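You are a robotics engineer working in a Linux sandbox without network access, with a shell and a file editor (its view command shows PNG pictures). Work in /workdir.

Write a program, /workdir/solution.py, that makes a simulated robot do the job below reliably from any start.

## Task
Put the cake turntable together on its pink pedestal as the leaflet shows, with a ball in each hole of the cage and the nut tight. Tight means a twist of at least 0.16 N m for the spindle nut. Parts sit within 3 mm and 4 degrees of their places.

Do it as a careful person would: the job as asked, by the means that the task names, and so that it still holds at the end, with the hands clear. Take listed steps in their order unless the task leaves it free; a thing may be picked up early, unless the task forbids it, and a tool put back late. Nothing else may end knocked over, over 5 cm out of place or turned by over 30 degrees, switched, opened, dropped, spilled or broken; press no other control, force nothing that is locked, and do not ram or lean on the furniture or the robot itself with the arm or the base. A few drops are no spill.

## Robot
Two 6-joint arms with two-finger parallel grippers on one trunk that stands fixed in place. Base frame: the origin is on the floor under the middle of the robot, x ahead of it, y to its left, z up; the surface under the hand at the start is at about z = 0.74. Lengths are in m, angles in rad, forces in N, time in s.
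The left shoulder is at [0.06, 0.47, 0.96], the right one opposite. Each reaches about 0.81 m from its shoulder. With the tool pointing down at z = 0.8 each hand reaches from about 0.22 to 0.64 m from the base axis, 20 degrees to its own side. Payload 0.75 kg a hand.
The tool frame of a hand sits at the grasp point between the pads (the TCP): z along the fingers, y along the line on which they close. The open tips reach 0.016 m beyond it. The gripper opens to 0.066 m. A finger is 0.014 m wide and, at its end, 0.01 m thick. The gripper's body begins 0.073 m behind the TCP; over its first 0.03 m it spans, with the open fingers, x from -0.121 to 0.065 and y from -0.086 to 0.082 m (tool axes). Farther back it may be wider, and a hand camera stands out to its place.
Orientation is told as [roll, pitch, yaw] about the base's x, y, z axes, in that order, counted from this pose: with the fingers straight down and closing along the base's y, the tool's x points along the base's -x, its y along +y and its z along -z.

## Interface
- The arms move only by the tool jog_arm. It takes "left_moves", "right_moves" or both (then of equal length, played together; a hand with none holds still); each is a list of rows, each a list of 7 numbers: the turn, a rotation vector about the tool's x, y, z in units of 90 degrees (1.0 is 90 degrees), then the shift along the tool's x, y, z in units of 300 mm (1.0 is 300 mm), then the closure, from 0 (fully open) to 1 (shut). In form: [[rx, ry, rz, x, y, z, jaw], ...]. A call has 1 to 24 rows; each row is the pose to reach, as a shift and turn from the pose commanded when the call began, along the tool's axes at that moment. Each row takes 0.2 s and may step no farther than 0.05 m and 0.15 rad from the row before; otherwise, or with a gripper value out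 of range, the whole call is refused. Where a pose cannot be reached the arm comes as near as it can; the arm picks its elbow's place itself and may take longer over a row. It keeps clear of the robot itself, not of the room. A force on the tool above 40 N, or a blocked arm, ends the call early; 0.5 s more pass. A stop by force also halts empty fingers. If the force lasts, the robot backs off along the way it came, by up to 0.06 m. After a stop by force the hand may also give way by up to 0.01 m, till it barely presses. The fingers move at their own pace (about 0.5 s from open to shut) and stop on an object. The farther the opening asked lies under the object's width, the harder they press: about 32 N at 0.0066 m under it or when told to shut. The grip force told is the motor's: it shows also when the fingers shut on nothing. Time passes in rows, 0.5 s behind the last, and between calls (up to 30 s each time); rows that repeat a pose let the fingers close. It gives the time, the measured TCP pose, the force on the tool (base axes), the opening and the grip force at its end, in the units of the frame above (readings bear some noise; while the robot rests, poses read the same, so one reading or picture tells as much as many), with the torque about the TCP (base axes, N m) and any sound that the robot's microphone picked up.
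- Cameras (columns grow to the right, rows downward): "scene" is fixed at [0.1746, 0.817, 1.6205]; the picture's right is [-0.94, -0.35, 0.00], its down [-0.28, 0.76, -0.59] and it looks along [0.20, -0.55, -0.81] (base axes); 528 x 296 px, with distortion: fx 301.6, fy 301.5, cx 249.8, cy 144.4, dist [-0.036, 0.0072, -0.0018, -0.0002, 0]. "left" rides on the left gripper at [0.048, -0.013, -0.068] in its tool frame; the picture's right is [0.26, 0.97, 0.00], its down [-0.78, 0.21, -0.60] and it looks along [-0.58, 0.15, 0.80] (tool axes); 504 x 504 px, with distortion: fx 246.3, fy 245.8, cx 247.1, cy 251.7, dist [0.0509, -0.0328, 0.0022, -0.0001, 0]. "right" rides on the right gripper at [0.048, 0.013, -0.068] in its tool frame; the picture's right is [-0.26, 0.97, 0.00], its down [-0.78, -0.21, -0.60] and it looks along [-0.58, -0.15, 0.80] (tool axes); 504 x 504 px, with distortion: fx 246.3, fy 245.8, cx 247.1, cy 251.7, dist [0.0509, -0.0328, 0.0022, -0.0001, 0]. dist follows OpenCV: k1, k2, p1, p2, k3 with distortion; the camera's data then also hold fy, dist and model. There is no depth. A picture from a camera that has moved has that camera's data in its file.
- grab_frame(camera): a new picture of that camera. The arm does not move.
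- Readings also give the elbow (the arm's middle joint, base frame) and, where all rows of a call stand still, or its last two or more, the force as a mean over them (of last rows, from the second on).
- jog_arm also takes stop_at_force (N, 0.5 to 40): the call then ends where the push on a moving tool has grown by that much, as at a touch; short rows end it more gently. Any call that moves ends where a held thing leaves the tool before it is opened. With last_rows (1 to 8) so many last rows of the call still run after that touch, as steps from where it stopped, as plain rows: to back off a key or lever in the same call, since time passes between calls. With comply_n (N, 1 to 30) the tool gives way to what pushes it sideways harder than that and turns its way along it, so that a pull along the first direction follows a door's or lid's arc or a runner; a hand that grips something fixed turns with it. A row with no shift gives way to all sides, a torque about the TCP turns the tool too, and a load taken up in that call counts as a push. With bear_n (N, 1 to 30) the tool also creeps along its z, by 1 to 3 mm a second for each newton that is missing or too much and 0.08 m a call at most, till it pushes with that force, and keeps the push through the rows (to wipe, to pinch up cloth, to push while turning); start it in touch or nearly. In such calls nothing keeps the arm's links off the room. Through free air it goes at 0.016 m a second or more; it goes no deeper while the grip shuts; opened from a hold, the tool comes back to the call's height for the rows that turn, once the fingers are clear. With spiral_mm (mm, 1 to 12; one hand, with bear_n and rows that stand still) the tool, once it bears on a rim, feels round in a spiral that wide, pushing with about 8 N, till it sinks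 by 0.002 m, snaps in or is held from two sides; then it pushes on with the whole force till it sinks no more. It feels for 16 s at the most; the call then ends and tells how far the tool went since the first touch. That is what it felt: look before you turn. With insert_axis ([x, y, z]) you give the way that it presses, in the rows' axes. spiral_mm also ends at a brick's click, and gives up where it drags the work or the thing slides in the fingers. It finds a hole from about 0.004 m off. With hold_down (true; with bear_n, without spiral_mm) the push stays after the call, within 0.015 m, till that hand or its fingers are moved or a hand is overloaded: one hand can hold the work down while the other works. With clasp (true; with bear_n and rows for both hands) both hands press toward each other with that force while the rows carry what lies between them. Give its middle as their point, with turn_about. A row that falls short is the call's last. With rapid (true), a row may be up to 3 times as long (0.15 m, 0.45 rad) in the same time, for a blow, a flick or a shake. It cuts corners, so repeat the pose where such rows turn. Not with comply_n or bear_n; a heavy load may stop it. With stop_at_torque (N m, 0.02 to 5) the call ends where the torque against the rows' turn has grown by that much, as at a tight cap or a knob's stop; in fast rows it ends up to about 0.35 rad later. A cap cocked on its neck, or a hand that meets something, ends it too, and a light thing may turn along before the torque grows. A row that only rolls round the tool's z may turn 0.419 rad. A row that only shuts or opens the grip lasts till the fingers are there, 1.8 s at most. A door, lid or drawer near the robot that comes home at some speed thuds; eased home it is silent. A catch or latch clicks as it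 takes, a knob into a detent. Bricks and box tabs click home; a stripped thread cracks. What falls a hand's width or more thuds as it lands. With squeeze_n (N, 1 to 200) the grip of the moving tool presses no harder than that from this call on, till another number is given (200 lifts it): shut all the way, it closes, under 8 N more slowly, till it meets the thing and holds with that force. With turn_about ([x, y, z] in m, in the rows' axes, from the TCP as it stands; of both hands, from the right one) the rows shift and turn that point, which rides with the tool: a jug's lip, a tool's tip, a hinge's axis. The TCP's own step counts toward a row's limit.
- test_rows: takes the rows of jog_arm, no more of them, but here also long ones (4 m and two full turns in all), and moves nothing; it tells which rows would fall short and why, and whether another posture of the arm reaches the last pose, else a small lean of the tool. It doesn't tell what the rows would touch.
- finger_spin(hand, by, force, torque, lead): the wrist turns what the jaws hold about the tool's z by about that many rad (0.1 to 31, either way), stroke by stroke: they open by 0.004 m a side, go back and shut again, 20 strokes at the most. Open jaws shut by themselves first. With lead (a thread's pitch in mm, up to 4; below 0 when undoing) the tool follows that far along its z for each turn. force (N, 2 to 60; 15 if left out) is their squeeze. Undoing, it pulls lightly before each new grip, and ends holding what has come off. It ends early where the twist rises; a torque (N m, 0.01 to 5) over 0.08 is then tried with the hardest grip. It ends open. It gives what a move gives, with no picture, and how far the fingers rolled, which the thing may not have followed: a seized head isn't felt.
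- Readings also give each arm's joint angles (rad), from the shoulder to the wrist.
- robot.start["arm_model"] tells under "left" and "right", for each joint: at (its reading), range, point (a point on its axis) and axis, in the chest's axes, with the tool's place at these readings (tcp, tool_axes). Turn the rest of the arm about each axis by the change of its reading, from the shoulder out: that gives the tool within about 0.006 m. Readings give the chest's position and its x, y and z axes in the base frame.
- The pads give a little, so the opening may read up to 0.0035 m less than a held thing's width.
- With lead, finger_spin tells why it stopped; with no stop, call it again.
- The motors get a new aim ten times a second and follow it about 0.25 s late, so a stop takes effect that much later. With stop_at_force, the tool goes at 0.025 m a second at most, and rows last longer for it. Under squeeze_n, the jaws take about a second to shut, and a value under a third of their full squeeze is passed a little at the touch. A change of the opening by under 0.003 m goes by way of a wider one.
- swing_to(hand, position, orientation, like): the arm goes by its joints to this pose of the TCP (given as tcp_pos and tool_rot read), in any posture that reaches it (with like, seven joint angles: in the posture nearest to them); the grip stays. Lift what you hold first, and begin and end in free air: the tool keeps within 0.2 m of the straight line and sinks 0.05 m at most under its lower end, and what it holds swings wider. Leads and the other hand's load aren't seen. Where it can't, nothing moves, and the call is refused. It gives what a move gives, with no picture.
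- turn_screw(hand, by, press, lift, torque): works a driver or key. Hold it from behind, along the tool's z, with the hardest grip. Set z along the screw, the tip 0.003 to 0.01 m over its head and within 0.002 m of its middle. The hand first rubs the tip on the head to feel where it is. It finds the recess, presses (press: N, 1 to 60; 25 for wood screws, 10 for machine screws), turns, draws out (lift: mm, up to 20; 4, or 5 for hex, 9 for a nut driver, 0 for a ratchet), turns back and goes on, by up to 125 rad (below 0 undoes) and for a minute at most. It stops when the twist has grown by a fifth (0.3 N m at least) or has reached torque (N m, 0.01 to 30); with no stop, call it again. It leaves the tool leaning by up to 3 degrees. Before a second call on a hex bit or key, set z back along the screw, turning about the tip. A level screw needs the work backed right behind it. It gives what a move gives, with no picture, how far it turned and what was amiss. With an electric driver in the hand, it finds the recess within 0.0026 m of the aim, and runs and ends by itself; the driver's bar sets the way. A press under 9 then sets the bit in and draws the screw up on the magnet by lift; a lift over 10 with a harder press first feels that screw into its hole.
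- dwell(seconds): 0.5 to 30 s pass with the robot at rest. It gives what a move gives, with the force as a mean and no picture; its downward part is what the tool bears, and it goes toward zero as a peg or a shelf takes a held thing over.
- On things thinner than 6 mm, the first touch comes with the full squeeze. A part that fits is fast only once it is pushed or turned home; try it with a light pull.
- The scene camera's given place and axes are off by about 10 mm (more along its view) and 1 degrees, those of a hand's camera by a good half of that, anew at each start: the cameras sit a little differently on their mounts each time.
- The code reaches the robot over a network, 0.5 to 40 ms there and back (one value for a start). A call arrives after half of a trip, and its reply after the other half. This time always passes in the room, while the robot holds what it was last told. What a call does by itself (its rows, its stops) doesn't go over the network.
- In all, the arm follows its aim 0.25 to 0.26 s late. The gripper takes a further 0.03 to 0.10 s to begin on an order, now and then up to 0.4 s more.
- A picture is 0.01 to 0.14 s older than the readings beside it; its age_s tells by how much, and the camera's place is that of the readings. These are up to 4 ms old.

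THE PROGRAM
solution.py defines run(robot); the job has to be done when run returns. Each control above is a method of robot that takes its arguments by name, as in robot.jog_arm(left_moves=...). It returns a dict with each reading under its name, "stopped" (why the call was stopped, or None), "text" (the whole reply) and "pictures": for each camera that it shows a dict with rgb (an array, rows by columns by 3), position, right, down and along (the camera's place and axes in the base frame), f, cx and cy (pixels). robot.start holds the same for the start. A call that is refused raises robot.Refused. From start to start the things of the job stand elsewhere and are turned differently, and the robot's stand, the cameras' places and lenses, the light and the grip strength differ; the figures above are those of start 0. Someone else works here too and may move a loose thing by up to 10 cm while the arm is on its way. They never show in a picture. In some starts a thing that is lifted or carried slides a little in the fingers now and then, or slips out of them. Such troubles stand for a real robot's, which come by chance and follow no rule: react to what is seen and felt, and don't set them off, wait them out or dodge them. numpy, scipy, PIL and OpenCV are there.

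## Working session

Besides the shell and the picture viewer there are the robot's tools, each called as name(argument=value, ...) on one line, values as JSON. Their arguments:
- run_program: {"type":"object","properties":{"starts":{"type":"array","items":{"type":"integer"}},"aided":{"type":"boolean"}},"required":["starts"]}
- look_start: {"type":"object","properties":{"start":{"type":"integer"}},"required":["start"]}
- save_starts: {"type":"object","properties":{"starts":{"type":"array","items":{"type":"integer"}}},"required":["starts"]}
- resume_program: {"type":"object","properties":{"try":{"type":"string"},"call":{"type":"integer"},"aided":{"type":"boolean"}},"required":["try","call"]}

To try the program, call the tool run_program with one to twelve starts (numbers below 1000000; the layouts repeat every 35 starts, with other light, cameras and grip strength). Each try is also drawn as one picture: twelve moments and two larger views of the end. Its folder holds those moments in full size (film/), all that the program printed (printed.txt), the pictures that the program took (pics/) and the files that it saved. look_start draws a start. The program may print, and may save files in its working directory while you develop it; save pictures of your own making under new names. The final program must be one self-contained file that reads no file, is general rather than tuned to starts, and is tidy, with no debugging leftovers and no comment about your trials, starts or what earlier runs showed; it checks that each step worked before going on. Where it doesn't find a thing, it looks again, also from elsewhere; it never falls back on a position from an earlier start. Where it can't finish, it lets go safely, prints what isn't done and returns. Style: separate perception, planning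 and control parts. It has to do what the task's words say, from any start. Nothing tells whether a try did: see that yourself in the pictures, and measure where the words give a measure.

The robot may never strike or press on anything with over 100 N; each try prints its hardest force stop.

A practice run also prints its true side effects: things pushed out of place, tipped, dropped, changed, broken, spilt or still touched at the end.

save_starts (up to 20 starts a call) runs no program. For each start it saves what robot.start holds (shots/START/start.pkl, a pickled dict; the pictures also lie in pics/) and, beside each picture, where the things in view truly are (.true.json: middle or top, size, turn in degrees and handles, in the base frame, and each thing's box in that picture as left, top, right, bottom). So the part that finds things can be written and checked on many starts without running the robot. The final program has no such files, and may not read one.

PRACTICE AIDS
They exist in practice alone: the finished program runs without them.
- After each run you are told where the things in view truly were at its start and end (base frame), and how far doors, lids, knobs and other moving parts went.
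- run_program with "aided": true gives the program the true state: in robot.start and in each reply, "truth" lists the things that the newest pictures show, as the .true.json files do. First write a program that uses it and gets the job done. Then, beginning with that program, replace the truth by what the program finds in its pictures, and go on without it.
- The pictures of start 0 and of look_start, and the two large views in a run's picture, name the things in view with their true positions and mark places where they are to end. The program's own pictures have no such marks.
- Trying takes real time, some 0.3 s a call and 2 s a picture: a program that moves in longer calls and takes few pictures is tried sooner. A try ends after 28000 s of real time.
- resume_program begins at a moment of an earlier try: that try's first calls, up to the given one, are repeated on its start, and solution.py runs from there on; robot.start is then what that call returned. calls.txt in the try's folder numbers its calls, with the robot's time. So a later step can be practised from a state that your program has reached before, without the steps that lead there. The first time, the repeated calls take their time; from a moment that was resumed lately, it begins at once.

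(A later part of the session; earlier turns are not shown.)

```bash
cd /workdir && awk '/STEP 11/,0' runs/026_start90/dev.txt | cut -c1-140 | head -62 | tail -52
```

```text
380   fit nut [536.7, 131.6, 879.8] moved [-0.0, 1.0, 0.1] tilt [-23.6, -7.8] 0.8 28
380   held nut [-0.8, -0.5, 18.4] [9.0, 15.1, -999.8] at [536.7, 131.6, 879.8] [-23.6, -7.8]
380   fit turntable [536.6, 128.6, 738.2] moved [-3.2, 1.5, -2.2] tilt [2.3, -8.0] 0.831 108
381   l move [536.7, 127.2, 877.6] lean 0.02 miss [2.3, 0.4, 2.3] w 26.4 
382   fit nut [539.1, 128.3, 861.1] moved [0.1, 0.2, -0.2] tilt [-43.6, -9.7] 0.686 24
382   held nut [-0.9, -0.6, 18.6] [9.1, 29.4, -999.5] at [539.1, 128.3, 861.1] [-43.6, -9.7]
382   fit turntable [539.2, 126.7, 740.9] moved [2.3, -1.1, 2.6] tilt [-5.3, -1.6] 0.843 97
383   l move [538.5, 125.7, 873.5] lean 0.02 miss [-1.9, 0.1, -0.0] w 26.4 
384   l move [538.5, 125.7, 870.5] lean 0.02 miss [0.1, -1.3, 0.7] w 26.4 
385   l move [538.5, 125.7, 886.5] lean 0.02 miss [-0.9, -1.1, -9.8] w 26.4 
386   l move [538.5, 125.7, 876.5] lean 0.02 miss [-0.8, -0.6, 3.3] w 26.4 
387   l move [538.5, 125.7, 870.5] lean 0.02 miss [1.7, -2.4, 9.0] w 26.4 
388   l move [538.5, 125.7, 882.5] lean 0.02 miss [-0.4, -1.0, -7.0] w 26.4 
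389   fit nut [537.5, 126.3, 857.1] moved [-0.7, 0.4, -0.8] tilt [-21.2, -17.7] 0.686 24
389   held nut [-1.6, -0.2, 19.3] [12.0, 25.9, -999.6] at [537.5, 126.3, 857.1] [-21.2, -17.7]
389   fit turntable [539.7, 126.4, 740.4] moved [1.1, -0.2, -0.5] tilt [-3.6, -3.3] 0.832 99
390   l move [539.9, 124.8, 873.8] lean 0.02 miss [-1.7, -0.1, -5.5] w 26.4 
391   l move [539.9, 124.8, 870.8] lean 0.02 miss [1.2, -0.7, -1.8] w 26.4 
392   l move [539.9, 124.8, 886.8] lean 0.02 miss [0.8, 0.1, -8.3] w 26.4 
393   l move [539.9, 124.8, 876.8] lean 0.02 miss [-0.9, 1.3, -3.1] w 26.4 
394   l move [539.9, 124.8, 870.8] lean 0.02 miss [0.1, 0.1, 1.9] w 26.4 
395   l move [539.9, 124.8, 864.0] lean 0.02 miss [1.6, -1.0, 9.1] w 26.4 
396   l move [539.9, 124.8, 882.8] lean 0.02 miss [0.7, -0.8, -4.2] w 26.4 
397   fit nut [539.4, 125.8, 858.4] moved [-0.7, 0.2, -0.9] tilt [-18.9, -9.1] 0.686 24
397   held nut [-2.2, 0.3, 20.2] [14.4, 18.2, -999.7] at [539.4, 125.8, 858.4] [-18.9, -9.1]
397   fit turntable [536.3, 128.7, 736.1] moved [-3.1, 2.7, -4.3] tilt [5.3, -10.7] 0.814 96
398   l move [539.0, 126.2, 870.4] lean 0.02 miss [0.2, -1.2, 7.6] w 26.4 
399   l move [539.0, 126.2, 879.4] lean 0.02 miss [1.7, -1.1, 3.6] w 26.4 
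400   fit nut [538.8, 126.5, 863.1] moved [-0.7, 0.2, -0.8] tilt [-6.0, 0.7] 0.714 25
400   held nut [-2.7, 0.8, 21.0] [18.4, -3.6, -999.8] at [538.8, 126.5, 863.1] [-6.0, 0.7]
400   fit turntable [539.0, 126.8, 739.7] moved [2.1, -0.9, 3.6] tilt [-1.4, -4.9] 0.839 99
401   l move [540.6, 125.6, 874.7] lean 0.02 miss [1.1, -1.1, 7.4] w 26.4 
402   l move [540.6, 125.6, 871.7] lean 0.02 miss [0.7, 1.5, 0.3] w 26.4 
402 !! Trouble: the left hand does not reach there.
403   l move [532.4, 131.4, 911.7] lean 0.02 miss [1.1, 2.1, -4.6] w 26.4 
404   l move [536.5, 127.5, 899.7] lean 0.02 miss [0.5, 1.0, -2.3] w 26.4 
405 !! Trouble: 'NoneType' object is not subscriptable.
405 Traceback (most recent call last):
  File "solution.py", line 1705, in persist
    step()
    ~~~~^^
  File "solution.py", line 1792, in start_nut
    hands.thread_on(NUT_START, THREAD_TOP, nut_attitude(arm.chain, room.on_axis(NUT_START), STROKE))
    ~~~~~~~~~~~~~~~^^^^^^^^^^^^^^^^^^^^^^^^^^^^^^^^^^^^^^^^^^^^^^^^^^^^^^^^^^^^^^^^^^^^^^^^^^^^^^^^^
  File "solution.py", line 1538, in thread_on
    self.check_stack(self.view_with_load(shifted(tool, (THREAD_TOP - rest + 0.03) * UP)))
                     ~~~~~~~~~~~~~~~~~~~^^^^^^^^^^^^^^^^^^^^^^^^^^^^^^^^^^^^^^^^^^^^^^^^
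  File "solution.py", line 1532, in view_with_load
    return self.check_load()
           ~~~~~~~~~~~~~~~^^
  File "solution.py", line 1409, in check_load
    held = fit_held(self.load.thing.shape, self.load.held, picture)
```

```bash
cd /workdir && wc -l src/*.py && cat src/a_geometry.py && cat dev/mk.sh && cat dev/ed.py
```

```text
  147 src/a_geometry.py
  728 src/b_perception.py
  287 src/c_planning.py
  512 src/d_control.py
  155 src/e_job.py
 1829 total
"""Puts the cake turntable together: bush, cage, six balls, disc, nut and platter, in that order.

The joint readings are some degrees off, so each arm is first calibrated with its own camera. Every
part is then found by fitting its outline to the pictures, and is measured again once it is held.

Parts of this file: geometry, perception, planning, control, and the job itself.
Poses are 4 x 4 matrices in the base frame; lengths are in m and angles in rad.
"""
import itertools
from dataclasses import dataclass

import cv2
import numpy as np
from scipy.optimize import least_squares
from scipy.spatial.transform import Rotation

# ======================================================================================================
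# Geometry
# ======================================================================================================

TABLE = 0.740
STAND = np.array([0.168, 0.62, 0.88])  # the front, side and top of the robot's own stand
DOWN = np.diag([-1.0, 1.0, -1.0])
UP = np.array([0.0, 0.0, 1.0])
norm = np.linalg.norm
inv = np.linalg.inv


class Trouble(Exception):
    """A step could not be done."""


def rot_y(angle):
    c, s = np.cos(angle), np.sin(angle)
    return np.array([[c, 0, s], [0, 1, 0], [-s, 0, c]])


def rot_z(angle):
    c, s = np.cos(angle), np.sin(angle)
    return np.array([[c, -s, 0], [s, c, 0], [0, 0, 1]])


def pose(position=(0, 0, 0), rotation=np.eye(3)):
    matrix = np.eye(4)
    matrix[:3, :3], matrix[:3, 3] = rotation, position
    return matrix


def twist(six):
    """The pose made of a shift and a rotation vector."""
    return pose(six[:3], cv2.Rodrigues(np.array(six[3:6], float))[0])


def untwist(matrix):
    return np.r_[matrix[:3, 3], Rotation.from_matrix(matrix[:3, :3]).as_rotvec()]


def apply(matrix, points):
    return np.asarray(points) @ matrix[:3, :3].T + matrix[:3, 3]


def shifted(matrix, by):
    return pose(matrix[:3, 3] + by, matrix[:3, :3])


def attitude(heading, lean=0.0, roll=0.0):
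    """A tool that points down, leaned toward the heading and then rolled about its own axis."""
    return rot_z(heading) @ rot_y(-lean) @ DOWN @ rot_z(roll)


def unit(vectors):
    return vectors / (norm(vectors, axis=-1, keepdims=True) + 1e-12)


def compass(count, first=0.0):
    """Level unit vectors, evenly spread."""
    angles = first + np.arange(count) * 2 * np.pi / count
    return np.c_[np.cos(angles), np.sin(angles), np.zeros(count)]


class Kinematics:
    """One arm's chain, and how far its true joint angles lie from the ones it reports."""

    UPPER, FORE, HAND = np.array([0.0595, 0.0, 0.3]), 0.3, 0.1997
    LOW = np.array([-2.9, -1.7, 0.34, -2.9, 0.15, -2.9])
    HIGH = np.array([2.9, 1.17, 3.0, 2.9, 2.1, 2.9])

    def __init__(self, shoulder, sign):
        self.shoulder, self.sign = np.array(shoulder, float), sign
        self.errors = np.zeros(12)  # six joint offsets, three kinds of give, a shift of the shoulder

    def forward(self, joints):
        rotation = rot_z(self.sign * joints[0]) @ rot_y(joints[1])
        elbow = self.shoulder + rotation @ self.UPPER
        rotation = rotation @ rot_y(joints[2])
        wrist = elbow + self.FORE * rotation[:, 2]
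        rotation = rotation @ rot_z(self.sign * joints[3]) @ rot_y(joints[4]) @ rot_z(self.sign * joints[5])
        return pose(wrist + self.HAND * rotation[:, 2], rotation)

    def inverse(self, tool):
        """Joint angles with the elbow up and the wrist bent forward, or None beyond the reach."""
        wrist = tool[:3, 3] - self.HAND * tool[:3, 2] - self.shoulder
        upper, crank = norm(self.UPPER), np.arctan2(self.UPPER[0], self.UPPER[2])
        cosine = (wrist @ wrist - upper ** 2 - self.FORE ** 2) / (2 * upper * self.FORE)
        if abs(cosine) > 1:
            return None
        bend, waist = np.arccos(cosine), np.arctan2(wrist[1], wrist[0])
        lift = np.arctan2(norm(wrist[:2]), wrist[2]) - np.arctan2(self.FORE * np.sin(bend), upper + self.FORE * cosine)
        rest = (rot_z(waist) @ rot_y(lift + bend)).T @ tool[:3, :3]
        return np.array([self.sign * waist, lift - crank, bend + crank, self.sign * np.arctan2(rest[1, 2], rest[0, 2]),
                         np.arccos(np.clip(rest[2, 2], -1, 1)), self.sign * np.arctan2(rest[2, 1], -rest[2, 0])])

    @staticmethod
    def levers(joints):
        """How strongly the arm's own weight bears on each joint."""
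        fore, (sin_roll, sin_bend), (cos_roll, cos_bend) = joints[1] + joints[2], np.sin(joints[3:5]), np.cos(joints[3:5])
        return np.array([0, np.sin(joints[1] + 0.2) + np.sin(fore), np.sin(fore), -np.sin(fore) * sin_bend * sin_roll,
                         np.sin(fore) * cos_bend + np.cos(fore) * sin_bend * cos_roll, 0])

    def slip(self, joints, errors):
        """True minus reported angles: an offset of each joint, and some give under the weight."""
        return errors[:6] + errors[[6, 6, 7, 8, 8, 8]] * self.levers(joints)

    def true_pose(self, joints, errors=None):
        errors = self.errors if errors is None else errors
        return shifted(self.forward(joints + self.slip(joints, errors)), errors[9:12])

    def joints_for(self, tool):
        """The reported angles at which the tool truly stands at this pose, or None."""
        true = self.inverse(shifted(tool, -self.errors[9:]))
        if true is None:
            return None
        return true - self.slip(true - self.slip(true, self.errors), self.errors)

    def reaches(self, tool):
        joints = self.joints_for(tool)
        return joints is not None and (joints > self.LOW).all() and (joints < self.HIGH).all()

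    def heading_to(self, point):
        return np.arctan2(point[1] - self.shoulder[1], point[0] - self.shoulder[0])

    def between(self, first, last, share):
        """Joint angles part of the way along a straight line of the tool."""
        joints = first + share * (last - first)
        place = (1 - share) * self.forward(first)[:3, 3] + share * self.forward(last)[:3, 3]
        straight = self.inverse(pose(place, self.forward(joints)[:3, :3]))
        return joints if straight is None else straight
#!/bin/bash
# dev/mk.sh [LAST] [RUN CK] [extra file]
cd /workdir; R=None; [ -n "$2" ] && [ "$2" != "-" ] && R="('$2',$3)"
(cat src/*.py dev/rec.py; echo "RESUME=$R; LAST=${1:-99}"; cat dev/harness.py; [ -n "$4" ] && cat $4) > solution.py
cd /tmp && python3 -c "import sys; sys.path.insert(0,'/workdir'); import solution"; date +%T
G,P,C,D,J=['/workdir/src/'+x for x in ('a_geometry.py','b_perception.py','c_planning.py','d_control.py','e_job.py')]
def sub(f,a,b):
    s=open(f).read(); assert s.count(a)==1,(f,s.count(a),a); open(f,'w').write(s.replace(a,b))
def block(f,start,end,new):
    s=open(f).read(); a=s.index(start); b=s.index(end,a+1) if end else len(s); open(f,'w').write(s[:a]+new+s[b:])
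```

```bash
cd /workdir && cat src/b_perception.py
```

```text
# ======================================================================================================
# Perception
# ======================================================================================================

class Shape:
    """A part as the camera sees it: edges and round bodies about an origin in the middle of its foot.

    Bodies are cylinders (radius, bottom, top). A cue names the colour on the inner side of an outline;
    a hint names what must show near the part's middle for a spot to be worth a closer look.
    """

    def __init__(self, name, bodies=(), hint=None):
        self.name, self.bodies, self.hint = name, list(bodies), hint
        self.edges, self.walls, self.sphere = [], [], 0.0

    def edge(self, points, tangents, faces, cue, crease):
        """Edge points between two faces; they show as an outline, or also as a crease."""
        spread = [np.broadcast_to(np.array(item, float), np.shape(points)) for item in (points, tangents, *faces)]
        self.edges.append((*spread, cue, crease))
        return self

    def rim(self, radius, height, lid=1, cue=None, crease=False, hole=False, at=(0, 0), count=None):
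        around = compass(count or int(np.clip(radius * 1500, 20, 96)))
        return self.edge(np.r_[at, height] + radius * around, np.cross(UP, around),
                         (-around if hole else around, lid * UP), cue, crease)

    def drum(self, radius, bottom, top, cue=None, **options):
        if top - bottom > 0.6 * radius and not options:
            self.walls.append((radius, bottom, top, cue))
        return self.rim(radius, top, 1, cue, **options).rim(radius, bottom, -1, cue, **options)

    def bore(self, radius, height, at=(0, 0)):
        return self.rim(radius, height, crease=True, hole=True, at=at)

    def plate(self, radius, bottom, top, cue):
        return self.rim(radius, top, 1, cue, crease=True).rim(radius, bottom, -1, cue)

    def line(self, start, end, outward, cue=None, count=16):
        points = np.linspace(start, end, count)
        return self.edge(points, unit(points[-1] - points[0]), (outward, outward), cue, None)

    def ball(self, radius):
        self.sphere = radius
        return self

    def add(self, other, lift=0.0):
        """Takes in the edges of another part that stands higher by the lift."""
        self.edges += [(points + lift * UP, *rest) for points, *rest in other.edges]
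        self.walls += [(radius, bottom + lift, top + lift, cue) for radius, bottom, top, cue in other.walls]
        return self

    def outline(self, eye, every=1):
        """Yields points, unit steps outward across the sight line, which points show, and the cue."""
        eye = eye[..., None, :]
        for points, tangents, first, second, cue, crease in self.edges:
            points, tangents, first, second = (item[::every] for item in (points, tangents, first, second))
            sight = eye - points
            faces = (sight * first).sum(-1) > 0, (sight * second).sum(-1) > 0
            across = unit(np.cross(tangents, sight))
            across *= np.sign((across * (first + second)).sum(-1, keepdims=True) + 1e-9)
            shows = faces[0] | faces[1] if crease else faces[0] ^ faces[1]
            yield points + 0 * sight, across, shows | (crease is None), cue
        for radius, bottom, top, cue in self.walls:
            heights = np.linspace(bottom, top, int((top - bottom) / 0.0025) + 2)[1:-1][::every]
            graze = np.arccos(np.minimum(1, radius / (norm(eye[..., :2], axis=-1) + 1e-9)))
            angles = np.arctan2(eye[..., 1], eye[..., 0]) + graze * np.repeat([1, -1], len(heights))
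            across = np.stack([np.cos(angles), np.sin(angles), 0 * angles], -1)
            yield radius * across + np.tile(heights, 2)[:, None] * UP, across, graze + 0 * angles > 0.2, cue
        if self.sphere:
            sight, around = eye - self.sphere * UP, compass(32 // every)
            level = unit(np.cross(sight, [0.02, 0.03, 1.0]))
            across = around[:, :1] * level + around[:, 1:2] * np.cross(unit(sight), level)
            reach = self.sphere / np.sqrt(1 - self.sphere ** 2 / (sight ** 2).sum(-1, keepdims=True))
            yield self.sphere * UP + reach * across, across, np.ones(across.shape[:-1], bool), None

    def hides(self, points, eye, shrink=0.0006):
        """Which points lie behind one of the bodies."""
        sight, hidden = eye - points, np.zeros(points.shape[:-1], bool)
        climb = np.where(abs(sight[..., 2]) < 1e-9, 1e-9, sight[..., 2])
        nearest = -(points[..., :2] * sight[..., :2]).sum(-1) / ((sight[..., :2] ** 2).sum(-1) + 1e-12)
        for radius, bottom, top in self.bodies:
            ends = np.clip([(height - points[..., 2]) / climb for height in (bottom + shrink, top - shrink)], 0, 1)
            passing = points[..., :2] + np.clip(nearest, ends.min(0), ends.max(0))[..., None] * sight[..., :2]
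            hidden |= (ends[0] != ends[1]) & (norm(passing, axis=-1) < radius - shrink)
        return hidden

    def turned_over(self, place):
        return place @ pose(self.height * UP, rot_y(np.pi))

    @property
    def radius(self):
        return max((body[0] for body in self.bodies), default=0.15)

    @property
    def height(self):
        return max((body[2] for body in self.bodies), default=0.0)


# Heights above the pedestal's foot.
RACE, DISC_SEAT, PLATTER_SEAT, HUB_TOP, SHOULDER = 0.0543, 0.0733, 0.0786, 0.0943, 0.095
NUT_SEAT, NUT_START, THREAD_TOP = 0.0975, 0.1057, 0.109
PITCH = 0.00125
CAGE_PLATE, POCKETS = 0.008, 0.047 * compass(6)
SKIRT, SOCKET_DEPTH, RIM = 0.025, 0.034, np.array([-0.11, 0.0, 0.032])
TRAY_FLOOR, TRAY_RIM, TRAY_HALF, POST_SPOT = 0.004, 0.012, np.array([0.17, 0.14]), np.array([0.045, 0.0, 0.004])
LEAFLET_HALF, LEAFLET_TOP = 0.21, np.array([0.193, 0.0, 0.265])
WORK_AREA = np.array([[0.2, -0.55], [0.78, 0.95]])

BASE = Shape("base").rim(0.085, 0.0078, cue="pink", crease=True)
PEDESTAL = Shape("pedestal", [(0.085, 0, 0.0078), (0.0645, 0.047, RACE), (0.005, RACE, THREAD_TOP)])
PEDESTAL.add(BASE).rim(0.06425, RACE, cue="grey", crease=True)
BUSH = Shape("bush", [(0.009, 0, 0.041)], "brass").drum(0.009, 0.0005, 0.0402, "yellow")
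CAGE = Shape("cage", [(0.064, 0.003, CAGE_PLATE), (0.0147, 0, 0.018)]).plate(0.064, 0.003, CAGE_PLATE, "green")
CAGE_HOLES = Shape("holes", CAGE.bodies).add(CAGE)
for pocket in POCKETS:
    CAGE_HOLES.bore(0.0101, CAGE_PLATE, pocket[:2])
CAGE.bore(0.0095, 0.018)
BALL = Shape("ball", [(0.0095, 0, 0.019)], "glint").ball(0.0095)
DISC = Shape("disc", [(0.064, 0, 0.0053), (0.02, 0.0053, 0.021)]).drum(0.064, 0, 0.0053, "dark").bore(0.0094, 0.021)
NUT = Shape("nut", [(0.014, 0, 0.0115), (0.0122, 0.0115, 0.013)], "brass").drum(0.0137, 0.001, 0.0114, "yellow")
NUT.bore(0.0042, 0.013)
PLATTER = Shape("platter", [(0.0343, 0, SKIRT), (0.11, SKIRT, 0.039)]).rim(0.11, 0.039, cue="white", crease=True)
SOCKET = Shape("socket", [(0.0343, 0, SOCKET_DEPTH), (0.11, SOCKET_DEPTH, 0.039)])
SOCKET.rim(0.0343, 0, -1, crease=True).walls.append((0.0343, 0, SKIRT, None))
PLATTER_SIDE = Shape("platter's side", SOCKET.bodies).add(SOCKET)
PLATTER_SIDE.rim(0.11, 0.039, crease=True, count=300).rim(0.11, SKIRT, -1, crease=True, count=240)
POST = Shape("post", [(0.02, 0, 0.06)])


def tray_shape():
    shape = Shape("tray")
    for normal in compass(4):
        middle, along = np.r_[TRAY_HALF, 0] * normal + TRAY_RIM * UP, np.r_[TRAY_HALF - 0.025, 0] * np.cross(UP, normal)
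        shape.line(middle - along, middle + along, normal, "grey", 24)
    return shape


def leaflet_shape():
    half = np.array([0, LEAFLET_HALF, 0])
    shape = Shape("leaflet").line(-half, half, -LEAFLET_TOP, "white", 40)
    return shape.line(half, half + LEAFLET_TOP / 2, half, "white").line(-half, LEAFLET_TOP / 2 - half, -half, "white")


TRAY, LEAFLET = tray_shape(), leaflet_shape()

FINGER_TIP, FINGER_FRONT, FINGER_BACK = 0.0152, 0.008, -0.0016


def finger_corners(side, width):
    """A finger's two corners at the tip, and the ways in which its outline runs back from them."""
    near, far = (np.array([x, side * width / 2, FINGER_TIP]) for x in (FINGER_FRONT, FINGER_BACK))
    return near, far, np.array([0.209, side * 0.414, -1]), np.array([-0.350, side * 0.0953, -1])


def fingers_shape(width):
    shape = Shape("fingers")
    for side in (1, -1):
        near, far, near_way, far_way = finger_corners(side, width)
        back = near + [0, side * 0.0026, 0]
        shape.line(0.85 * near + 0.15 * far, 0.15 * near + 0.85 * far, [0, -side, 1], "dark", 8)
        shape.line(far + 0.003 * far_way, far + 0.05 * far_way, [-1, -side, 0], "dark", 24)
        shape.line(back + 0.003 * near_way, back + 0.036 * near_way, [1, side * 0.3, 1], "dark", 20)
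    return shape


@dataclass(eq=False)
class Thing:
    """Something in the room, where it was last seen, and whether it is built into the turntable."""
    shape: Shape
    place: np.ndarray
    fitted: bool = False

    @property
    def spot(self):
        return self.place[:3, 3]

    @property
    def lying(self):
        return self.place[2, 2] < 0.5

    def hides(self, points, eye):
        inward = inv(self.place)
        return self.shape.hides(apply(inward, points), apply(inward, eye), -0.0015)

    def distance(self, points, footprint=False):
        """How far the points are from it, or from the ground that it takes up."""
        x, y, z = np.moveaxis(apply(inv(self.place), points), -1, 0)
        if self.shape is LEAFLET:
            slope = unit(LEAFLET_TOP)
            return np.max([z * slope[0] - x * slope[2], abs(y) - LEAFLET_HALF, z - LEAFLET_TOP[2]], 0)
        if self.shape is TRAY:
            beyond = np.stack([abs(x), abs(y)], -1) - TRAY_HALF
            outside = norm(np.maximum(beyond, 0), axis=-1) + np.minimum(beyond.max(-1), 0)
            rim = np.maximum(abs(outside + 0.004) - 0.004, z - TRAY_RIM)
            return rim if footprint else np.minimum(rim, np.maximum(outside, z - TRAY_FLOOR + 0.004))
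        if footprint:
            return np.hypot(x, y) - self.shape.bodies[0][0]
        gaps = [(np.hypot(x, y) - radius, np.maximum(bottom - z, z - top)) for radius, bottom, top in self.shape.bodies]
        return np.min([np.hypot(*np.maximum(gap, 0)) + np.minimum(np.maximum(*gap), 0) for gap in gaps], 0)


def sample(image, pixels):
    flat = np.asarray(pixels, np.float32).reshape(-1, 2)
    rows = np.concatenate([flat, np.zeros((256 - len(flat) % 256, 2), np.float32)]).reshape(-1, 256, 2)
    values = cv2.remap(image, rows, None, cv2.INTER_LINEAR, borderMode=cv2.BORDER_REPLICATE)
    return values.reshape(-1, *image.shape[2:])[:len(flat)].reshape(pixels.shape[:-1] + image.shape[2:])


class Camera:
    """A hand's camera: its lens, where it truly sits on the hand, and its colour cast."""

    WOOD = np.array([1.0, 0.775, 0.5])

    def __init__(self, shot, chain, joints):
        self.chain = chain
        self.focus, self.centre = np.array([shot["f"], shot["fy"]]), np.array([shot["cx"], shot["cy"]])
        self.distortion = np.array(shot["dist"], float)
        self.told = inv(chain.forward(joints)) @ self.place_of(shot)
        self.mount = self.by_fingers = self.told
        self.gains = np.ones(3, np.float32)

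    @staticmethod
    def place_of(shot):
        axes = np.array([shot["right"], shot["down"], shot["along"]]).T
        return pose(shot["position"], Rotation.from_matrix(axes).as_matrix())

    def project(self, points):
        depth = np.maximum(points[..., 2], 1e-4)
        x, y = points[..., 0] / depth, points[..., 1] / depth
        k1, k2, p1, p2, k3 = self.distortion
        square = np.minimum(x * x + y * y, 2.5)
        radial = 1 + square * (k1 + square * (k2 + square * k3))
        radial, mixed = radial + 2 * np.clip(p1 * y + p2 * x, -0.1, 0.1), square[..., None] * [p2, p1]
        return (np.stack([x * radial, y * radial], -1) + mixed) * self.focus + self.centre

    def balance(self, images):
        """Sets the gains so that the table's wood has the same hue in every light."""
        colours = np.concatenate([image[:220:4, ::4].reshape(-1, 3) for image in images]).astype(float)
        colours = colours[(colours[:, 0] > 50) & (colours[:, 0] < 245)]
        hues = colours / colours[:, :1]
        wood = (hues[:, 2] < 0.72 * hues[:, 1]) & (hues[:, 2] > 0.15) & (hues[:, 1] > 0.5) & (hues[:, 1] < 0.9)
        if wood.sum() > 200:
            self.gains = (self.WOOD / np.median(hues[wood], 0)).astype(np.float32)


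class Picture:
    """A picture of a hand's camera, with the arm's posture and what the hand itself covers."""

    def __init__(self, camera, shot, width):
        self.camera, self.raw, self.width = camera, shot["rgb"], width
        self.joints = camera.chain.inverse(camera.place_of(shot) @ inv(camera.told))
        self.forget()

    def forget(self):
        """Drops what was worked out with an earlier calibration."""
        self.layers = {}

    @property
    def tool(self):
        return self.camera.chain.true_pose(self.joints)

    @property
    def place(self):
        return self.tool @ self.camera.mount

    def layer(self, name):
        """The colours, a colour cue, or the pixels in which the room cannot be seen."""
        if name not in self.layers:
            self.layers[name] = np.float32(self.covered() if name == "covered" else self.tint(name))
        return self.layers[name]

    def tint(self, name):
        if name == "colour":
            return cv2.GaussianBlur(self.raw.astype(np.float32) * self.camera.gains, (0, 0), 0.7)
        colour = self.layer("colour")
        red, green, blue = cv2.split(colour)
        light = (red + green + blue) / 3 + 8
        if name == "pink":
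            return np.clip(((red + blue) / 2 - green) / light * 5, 0, 1)
        if name == "green":
            return np.log(np.maximum(green - np.maximum(red, blue), 0) + 0.1 * light + 3) * 0.7
        if name == "yellow":
            glare = np.clip(np.minimum(np.minimum(red, green / self.camera.gains[1]) - 215, green - blue) / 20, 0, 1)
            return np.maximum(3 * glare, 5 * (np.minimum(green, red * 0.95) - blue) / (green + 6))
        if name == "brass":
            return cv2.dilate(self.layer("yellow"), np.ones((15, 15))) > 2.5
        if name == "glint":
            peaks = cv2.morphologyEx(np.log(light), cv2.MORPH_TOPHAT, np.ones((11, 11)))
            return cv2.dilate(peaks, np.ones((21, 21))) > 0.12
        if name == "grey":
            return np.clip(1.4 - (red - np.minimum(green, blue)) / light * 3, 0, 1)
        if name == "white":
            return 2 * np.log(blue + 8)
        return -2 * np.log(light)

    def covered(self):
        mask = np.ones(self.raw.shape[:2], np.uint8)
        mask[4:-4, 4:-4] = 0
        for side in (1, -1):
            near, far, near_way, far_way = finger_corners(side, self.width)
            back = near + [0, side * 0.0026, 0]
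            chain = [far + length * far_way for length in (0.075, 0.06, 0.04, 0.02, 0)] + [near]
            chain += [back + length * near_way for length in (0, 0.015, 0.03)]
< truncated lines 306-463 >
...shape(-1, 3)
    for thing in things:
        middles = middles[thing.distance(middles) > 0.6 * min(shape.radius, shape.height / 2)]
    spots, (total, weights) = middles - shape.height / 2 * rotation[:, 2], np.zeros((2, len(middles)))
    for picture in pictures:
        place = picture.place
        ranges = norm(middles - place[:3, 3], axis=1)
        pixels = picture.camera.project(apply(inv(place), middles))
        keep = np.flatnonzero((abs(pixels - picture.camera.centre) < 290).all(1) & (ranges < 0.52))
        if shape.hint:
            keep = keep[picture.clear(pixels[keep])]
        for thing in things:
            keep = keep[~thing.hides(middles[keep], place[:3, 3])]
        weight = 1 / np.maximum(ranges, 0.2) ** 2
        if shape.hint:
            near = sample(picture.layer(shape.hint), pixels[keep]) > 0.5
            weights[keep[~near]] += weight[keep[~near]]
            keep = keep[near]
        for some in (keep[first:first + 8000] for first in range(0, len(keep), 8000)):
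            score, showing = (ball_likeness if shape.sphere else outline_likeness)(shape, picture, spots[some], rotation)
            counts = weight[some] * showing * (showing > 0.4)
            total[some] += score * counts
            weights[some] += counts
    scores, found = total / (weights + 2), []
    while len(found) < 12 and len(spots) and scores.max() > least:
        near = norm(spots - spots[scores.argmax()], axis=1) < 1.7 * shape.radius
        crest = np.maximum(scores - 0.8 * scores.max(), 0) * near
        found.append((scores.max(), pose(crest @ spots / crest.sum(), rotation)))
        scores[near] = -1
    return found


def calibrate_mount(camera, pictures):
    """Finds where the camera sits on the hand from the outline of the open fingers."""
    still = Picture.__new__(Picture)
    still.camera, still.joints, still.width = camera, pictures[0].joints, pictures[0].width
    still.raw, still.layers = np.sort([picture.raw for picture in pictures], 0)[len(pictures) * 3 // 4], {}
    shape, camera.mount = fingers_shape(still.width), camera.told
    fits = [fit(shape, still.tool @ pose(offset), [still], [0.006] * 3 + [0.008] * 3, (30, 20, 12, 7, 4, 3, 2, 2))
            for offset in [(0, 0, 0), (0.008, 0, 0), (-0.008, 0, 0), (0, 0, 0.01), (0, 0, -0.01)]]
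    best = max(fits, key=lambda found: found.count)
    camera.mount = camera.by_fingers = inv(best.place) @ still.tool @ camera.told
    return best


def sight(shape, picture, level):
    """A large part in one picture, fitted so loosely that the arm's errors do not matter; or None."""
    best = None
    for _, guess in search(shape, [picture], level)[:2]:
        found = fit(shape, guess, [picture], [0.02, 0.02, 0.015, 0.07, 0.07, 1e-4], WIDE)
        fair = found.place[2, 2] > 0.98 and abs(found.place[2, 3] - level) < 0.04
        if fair and found.share > 0.72 and found.count > 55 and (best is None or found.count > best.count):
            best = found
    return best


def calibrate_arms(cameras, sightings, levels, slack=0.0006):
    """Finds the joints' errors that make all sightings of the large parts agree.

    A sighting is a picture, a shape, its pose in the camera's frame, and the weight of that pose.
    Returns where the parts stand.
    """
    size = 18 * len(cameras)
    shapes = list(dict.fromkeys(shape for _, shape, _, _ in sightings))
    spots = [np.median([(picture.place @ seen)[:3, 3] for picture, other, seen, _ in sightings if other is shape], 0)
             for shape in shapes]
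    start = np.r_[np.zeros(size), np.ravel([[*spot[:2], levels[shape][0]] for shape, spot in zip(shapes, spots)])]
    doubt = np.r_[np.tile(np.repeat([0.01, 0.045, 0.003, 0.005, slack, 0.002], 3), len(cameras)),
                  np.ravel([[0.1, 0.1, levels[shape][1]] for shape in shapes])]
    noise = np.diag(np.square([0.0003, 0.0003, 0.0004, 0.003, 0.003]))
    whiten = [inv(np.linalg.cholesky(inv(weight[:5, :5] + np.eye(5)) + noise)) for *_, weight in sightings]
    backs = [inv(seen) for _, _, seen, _ in sightings]

    def misses(values):
        arms = dict(zip(cameras, values[:size].reshape(-1, 18)))
        places, views, rows = values[size:].reshape(-1, 3), {}, []
        for (picture, shape, _, _), back, scale in zip(sightings, backs, whiten):
            if picture not in views:
                camera, own = picture.camera, arms[picture.camera]
                views[picture] = inv(camera.chain.true_pose(picture.joints, own[:12]) @ twist(own[12:]) @ camera.by_fingers)
            error = back @ views[picture]
            rows.append(scale @ np.r_[apply(error, places[shapes.index(shape)]), -error[1, 2], error[0, 2]])
        return np.array(rows)

    values, trust = start, np.ones(len(sightings))
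    for limit in (40, 12, 5, 3):
        values = least_squares(lambda x: np.r_[(misses(x) * trust[:, None]).ravel(), (x - start) / doubt], values,
                               x_scale=doubt, method="lm", max_nfev=3 * len(values)).x
        bad = norm(misses(values), axis=1)
        trust = 1 / (1 + (bad / limit) ** 2)
    for camera, own in zip(cameras, values[:size].reshape(-1, 18)):
        camera.chain.errors, camera.mount = own[:12], twist(own[12:]) @ camera.by_fingers
    return dict(zip(shapes, values[size:].reshape(-1, 3)))


def floor_at(spot, things):
    """The height of the table or tray under a spot."""
    trays = [thing for thing in things if thing.shape is TRAY]
    on_tray = any((abs(apply(inv(tray.place), spot)[:2]) < TRAY_HALF).all() for tray in trays)
    return TABLE + TRAY_FLOOR * on_tray


def fit_held(shape, held, picture):
    """A part's pose between the fingers, or None if the picture does not show it there."""
    if shape is PLATTER:
        found = fit_pinched(held, picture)
    else:
        tilt = 1e-4 if shape is BALL else 0.06
        found = fit(shape, picture.tool @ held, [picture], [0.002, 0.002, 0.002, tilt, tilt, 1e-4], WIDE)
    return inv(picture.tool) @ found.place if found.share > 0.45 else None


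def fit_pinched(held, picture):
    """The platter may have drooped or swung about the pinch; its socket tells the right fit from the near ones."""
    pinch, droop, options = pose(RIM), np.arcsin(held[2, 2]), []
    for change, swing in [(0, 0), *itertools.product(np.arange(0, 0.5, 0.05) - droop, (-0.07, 0, 0.07))]:
        guess = held @ pinch @ pose(rotation=rot_y(change) @ rot_z(swing)) @ inv(pinch) @ pose(rotation=rot_z(-swing))
        found = fit(PLATTER_SIDE, picture.tool @ guess, [picture], [0.005] * 3 + [0.06, 0.06, 1e-4], WIDE)
        socket = fit(SOCKET, found.place, [picture], [1e-5] * 6, (2,))
        options.append((found.share + socket.share + 0.1 * (not options), found))
    return max(options, key=lambda option: option[0])[1]


class Room:
    """The things on the table, as the pictures have shown them."""

    LANDMARKS = {PEDESTAL: (TABLE, 0.0003), CAGE: (TABLE + TRAY_FLOOR, 0.002), DISC: (TABLE + TRAY_FLOOR, 0.002),
                 PLATTER: (TABLE + 0.017, 0.02)}  # the height of each one's foot, and how sure that is
    LIKENESS = {BALL: 0.42, BUSH: 0.5, NUT: 0.5}  # the least score that makes a spot worth a visit

    def __init__(self):
        self.things, self.sightings, self.false_spots = [], [], []
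        self.filled = [False] * len(POCKETS)

    def loose(self, shape):
        return [thing for thing in self.things if thing.shape is shape and not thing.fitted]

    def built_in(self, shape):
        return next((thing for thing in self.things if thing.shape is shape and thing.fitted), None)

    def besides(self, *things):
        return [thing for thing in self.things if thing not in things]

    def on_axis(self, height):
        return self.built_in(PEDESTAL).spot + height * UP

    def pocket(self, index):
        return apply(self.built_in(CAGE).place, POCKETS[index])

    def note_landmarks(self, pictures):
        for picture, (shape, (level, _)) in itertools.product(pictures, self.LANDMARKS.items()):
            found = sight(shape, picture, level)
            if found:
                self.sightings.append((picture, shape, inv(picture.place) @ found.place, found.weight))

    def sighted(self, shape):
        """Roughly where a landmark has been seen, or None."""
        spots = [(picture.place @ seen)[:3, 3] for picture, other, seen, _ in self.sightings if other is shape]
        return np.median(spots, 0) if spots else None

    def furnish(self, cameras, pictures):
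        """Calibrates the arms on the landmarks, then finds all the rest in the pictures."""
        spots = calibrate_arms(cameras, self.sightings, self.LANDMARKS)
        self.things = [Thing(shape, pose(spot), shape is PEDESTAL) for shape, spot in spots.items()]
        for picture in pictures:
            picture.forget()
        for shape, count, around in ((LEAFLET, 1, (np.array([0.7, 0.2]), np.array([0.2, 0.4]))), (TRAY, 2, None)):
            for _, guess in search(shape, pictures, TABLE, around=around, least=0.45)[:count]:
                found = fit(shape, guess, pictures, [0.01, 0.01, 1e-4, 1e-4, 1e-4, 0.05], blockers=self.things)
                self.things.append(Thing(shape, found.place))
        for shape in (PLATTER, DISC, CAGE, BUSH, NUT):
            if not self.loose(shape):
                self.find(shape, pictures)
        for tray, platter in itertools.product(self.loose(TRAY), self.loose(PLATTER)):
            if norm(tray.spot - platter.spot) < 0.2:
                self.things.append(Thing(POST, tray.place @ pose(POST_SPOT)))
        self.find(BALL, pictures, most=len(POCKETS))

    def find(self, shape, pictures, around=None, most=1, fallen=False):
        """Searches the pictures for loose parts of a kind; a bush that has fallen may lie on its side."""
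        others = [thing for thing in self.things if not (shape is PLATTER and thing.shape is POST)]
        stances = [(TABLE + 0.002, np.eye(3))] + [(TABLE + 0.03, np.eye(3))] * (shape is PLATTER)
        if fallen and shape is BUSH:
            stances += [(TABLE + 0.002, rot_z(turn) @ rot_y(np.pi / 2)) for turn in np.arange(12) * np.pi / 12]
        least = self.LIKENESS.get(shape, 0.4)
        options = [(score - 0.1 * sum(norm(place[:3, 3] - spot) < 0.01 for spot in self.false_spots), place)
                   for level, rotation in stances
                   for score, place in search(shape, pictures, level, others, around, least, rotation)]
        for score, place in sorted(options, key=lambda option: -option[0])[:most]:
            if shape.radius > 0.03:
                place = fit(shape, place, pictures, [0.006, 0.006, 0.004, 0.02, 0.02, 1e-4], blockers=others).place
            else:
                place[2, 3] += floor_at(place[:3, 3], self.things) - TABLE - 0.002
            if score > least:
                self.things.append(Thing(shape, place))

    def refit(self, thing, picture, height_doubt=0.001):
        """Measures a part anew from close by; False if it is not there."""
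        shape, place, reaches = thing.shape, thing.place, WIDE
        doubt = [0.003, 0.003, height_doubt, 10 * height_doubt, 10 * height_doubt, 1e-4]
        if thing.lying:
            doubt = [height_doubt, 0.004, 0.004, 0.15, 1e-3, 1e-4]
        elif shape.radius < 0.03:
            reaches = (5, 3, 2, 2)
            if not thing.fitted:
                spots = search(shape, [picture], thing.spot[2], around=(thing.spot, 0.012), least=0.45)
                if not spots:
                    return False
                place = spots[0][1]
        if shape is not BALL:
            found = fit(shape, place, [picture], doubt, reaches, self.besides(thing))
            if found.share < 0.45 or found.count < 10:
                return False
            place = found.place
        thing.place = place
        return True

    def stack_shape(self):
        """The turntable as far as it is built: its base and the topmost wide part show best."""
        stack = [(thing.shape, thing.spot[2] - self.on_axis(0)[2]) for thing in self.things
                 if thing.fitted and thing.shape is not BALL]
        shape = Shape("turntable", [(radius, bottom + lift, top + lift)
                                    for part, lift in stack for radius, bottom, top in part.bodies])
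        part, lift = max((item for item in stack if item[0].radius > 0.03), key=lambda item: item[1])
        return shape.add(part) if part is PEDESTAL else shape.add(BASE).add(part, lift)

    def move_stack(self, spot):
        shift = spot - self.on_axis(0)
        for thing in self.things:
            if thing.fitted:
                thing.place = shifted(thing.place, shift)

    def refit_stack(self, picture, blockers=()):
        """Measures the turntable anew if enough of it shows; False if it is plainly not where it was."""
        others = [thing for thing in self.things if not thing.fitted or thing.shape is BALL] + list(blockers)
        found = fit(self.stack_shape(), pose(self.on_axis(0)), [picture], [0.003, 0.003, 0.0015, 0.01, 0.01, 1e-4],
                    WIDE, others)
        if found.count >= 20 and found.share > 0.45:
            self.move_stack(apply(found.place, HUB_TOP * UP) - HUB_TOP * UP)
        return found.share > 0.25 or found.visible < 30

    def find_stack(self, pictures):
        shape = self.stack_shape()
        for _, guess in search(shape, pictures, TABLE, around=(self.on_axis(0), 0.15), least=0.3)[:1]:
            self.move_stack(fit(shape, guess, pictures, [0.006, 0.006, 0.001, 0.005, 0.005, 1e-4]).place[:3, 3])

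    def inspect_cage(self, picture, blockers=()):
        """Finds how the cage is turned and which of its pockets hold a ball; False if it does not show."""
        cage, eye = self.built_in(CAGE), picture.place[:3, 3]
        balls = [thing for thing in self.things if thing.shape is BALL and thing.fitted]
        blockers = [self.built_in(BUSH), self.built_in(PEDESTAL), *blockers]
        fits = [fit(CAGE_HOLES, pose(cage.spot, cage.place[:3, :3] @ rot_z(turn)), [picture],
                    [0.003, 0.003, 0.001, 0.01, 0.01, 0.08], blockers=blockers) for turn in np.arange(-3, 4) * 0.15]
        found = max(fits, key=lambda option: option.count)
        if found.share < 0.45 or found.count < 30:
            return False
        self.move_stack(found.place[:3, 3] - RACE * UP)
        cage.place = pose(cage.spot, rot_z(np.arctan2(found.place[1, 0], found.place[0, 0])))
        for index in range(len(POCKETS)):
            rough = roughness(picture, self.pocket(index))
            core = self.pocket(index) + 0.008 * UP + 0.005 * compass(6)
            if rough is not None and not any(blocker.hides(core, eye).any() for blocker in blockers):
                self.filled[index] = bool(rough > 0.12)
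        self.things = self.besides(*balls) + [Thing(BALL, pose(self.pocket(index)), True)
                                              for index in np.flatnonzero(self.filled)]
        return True
```

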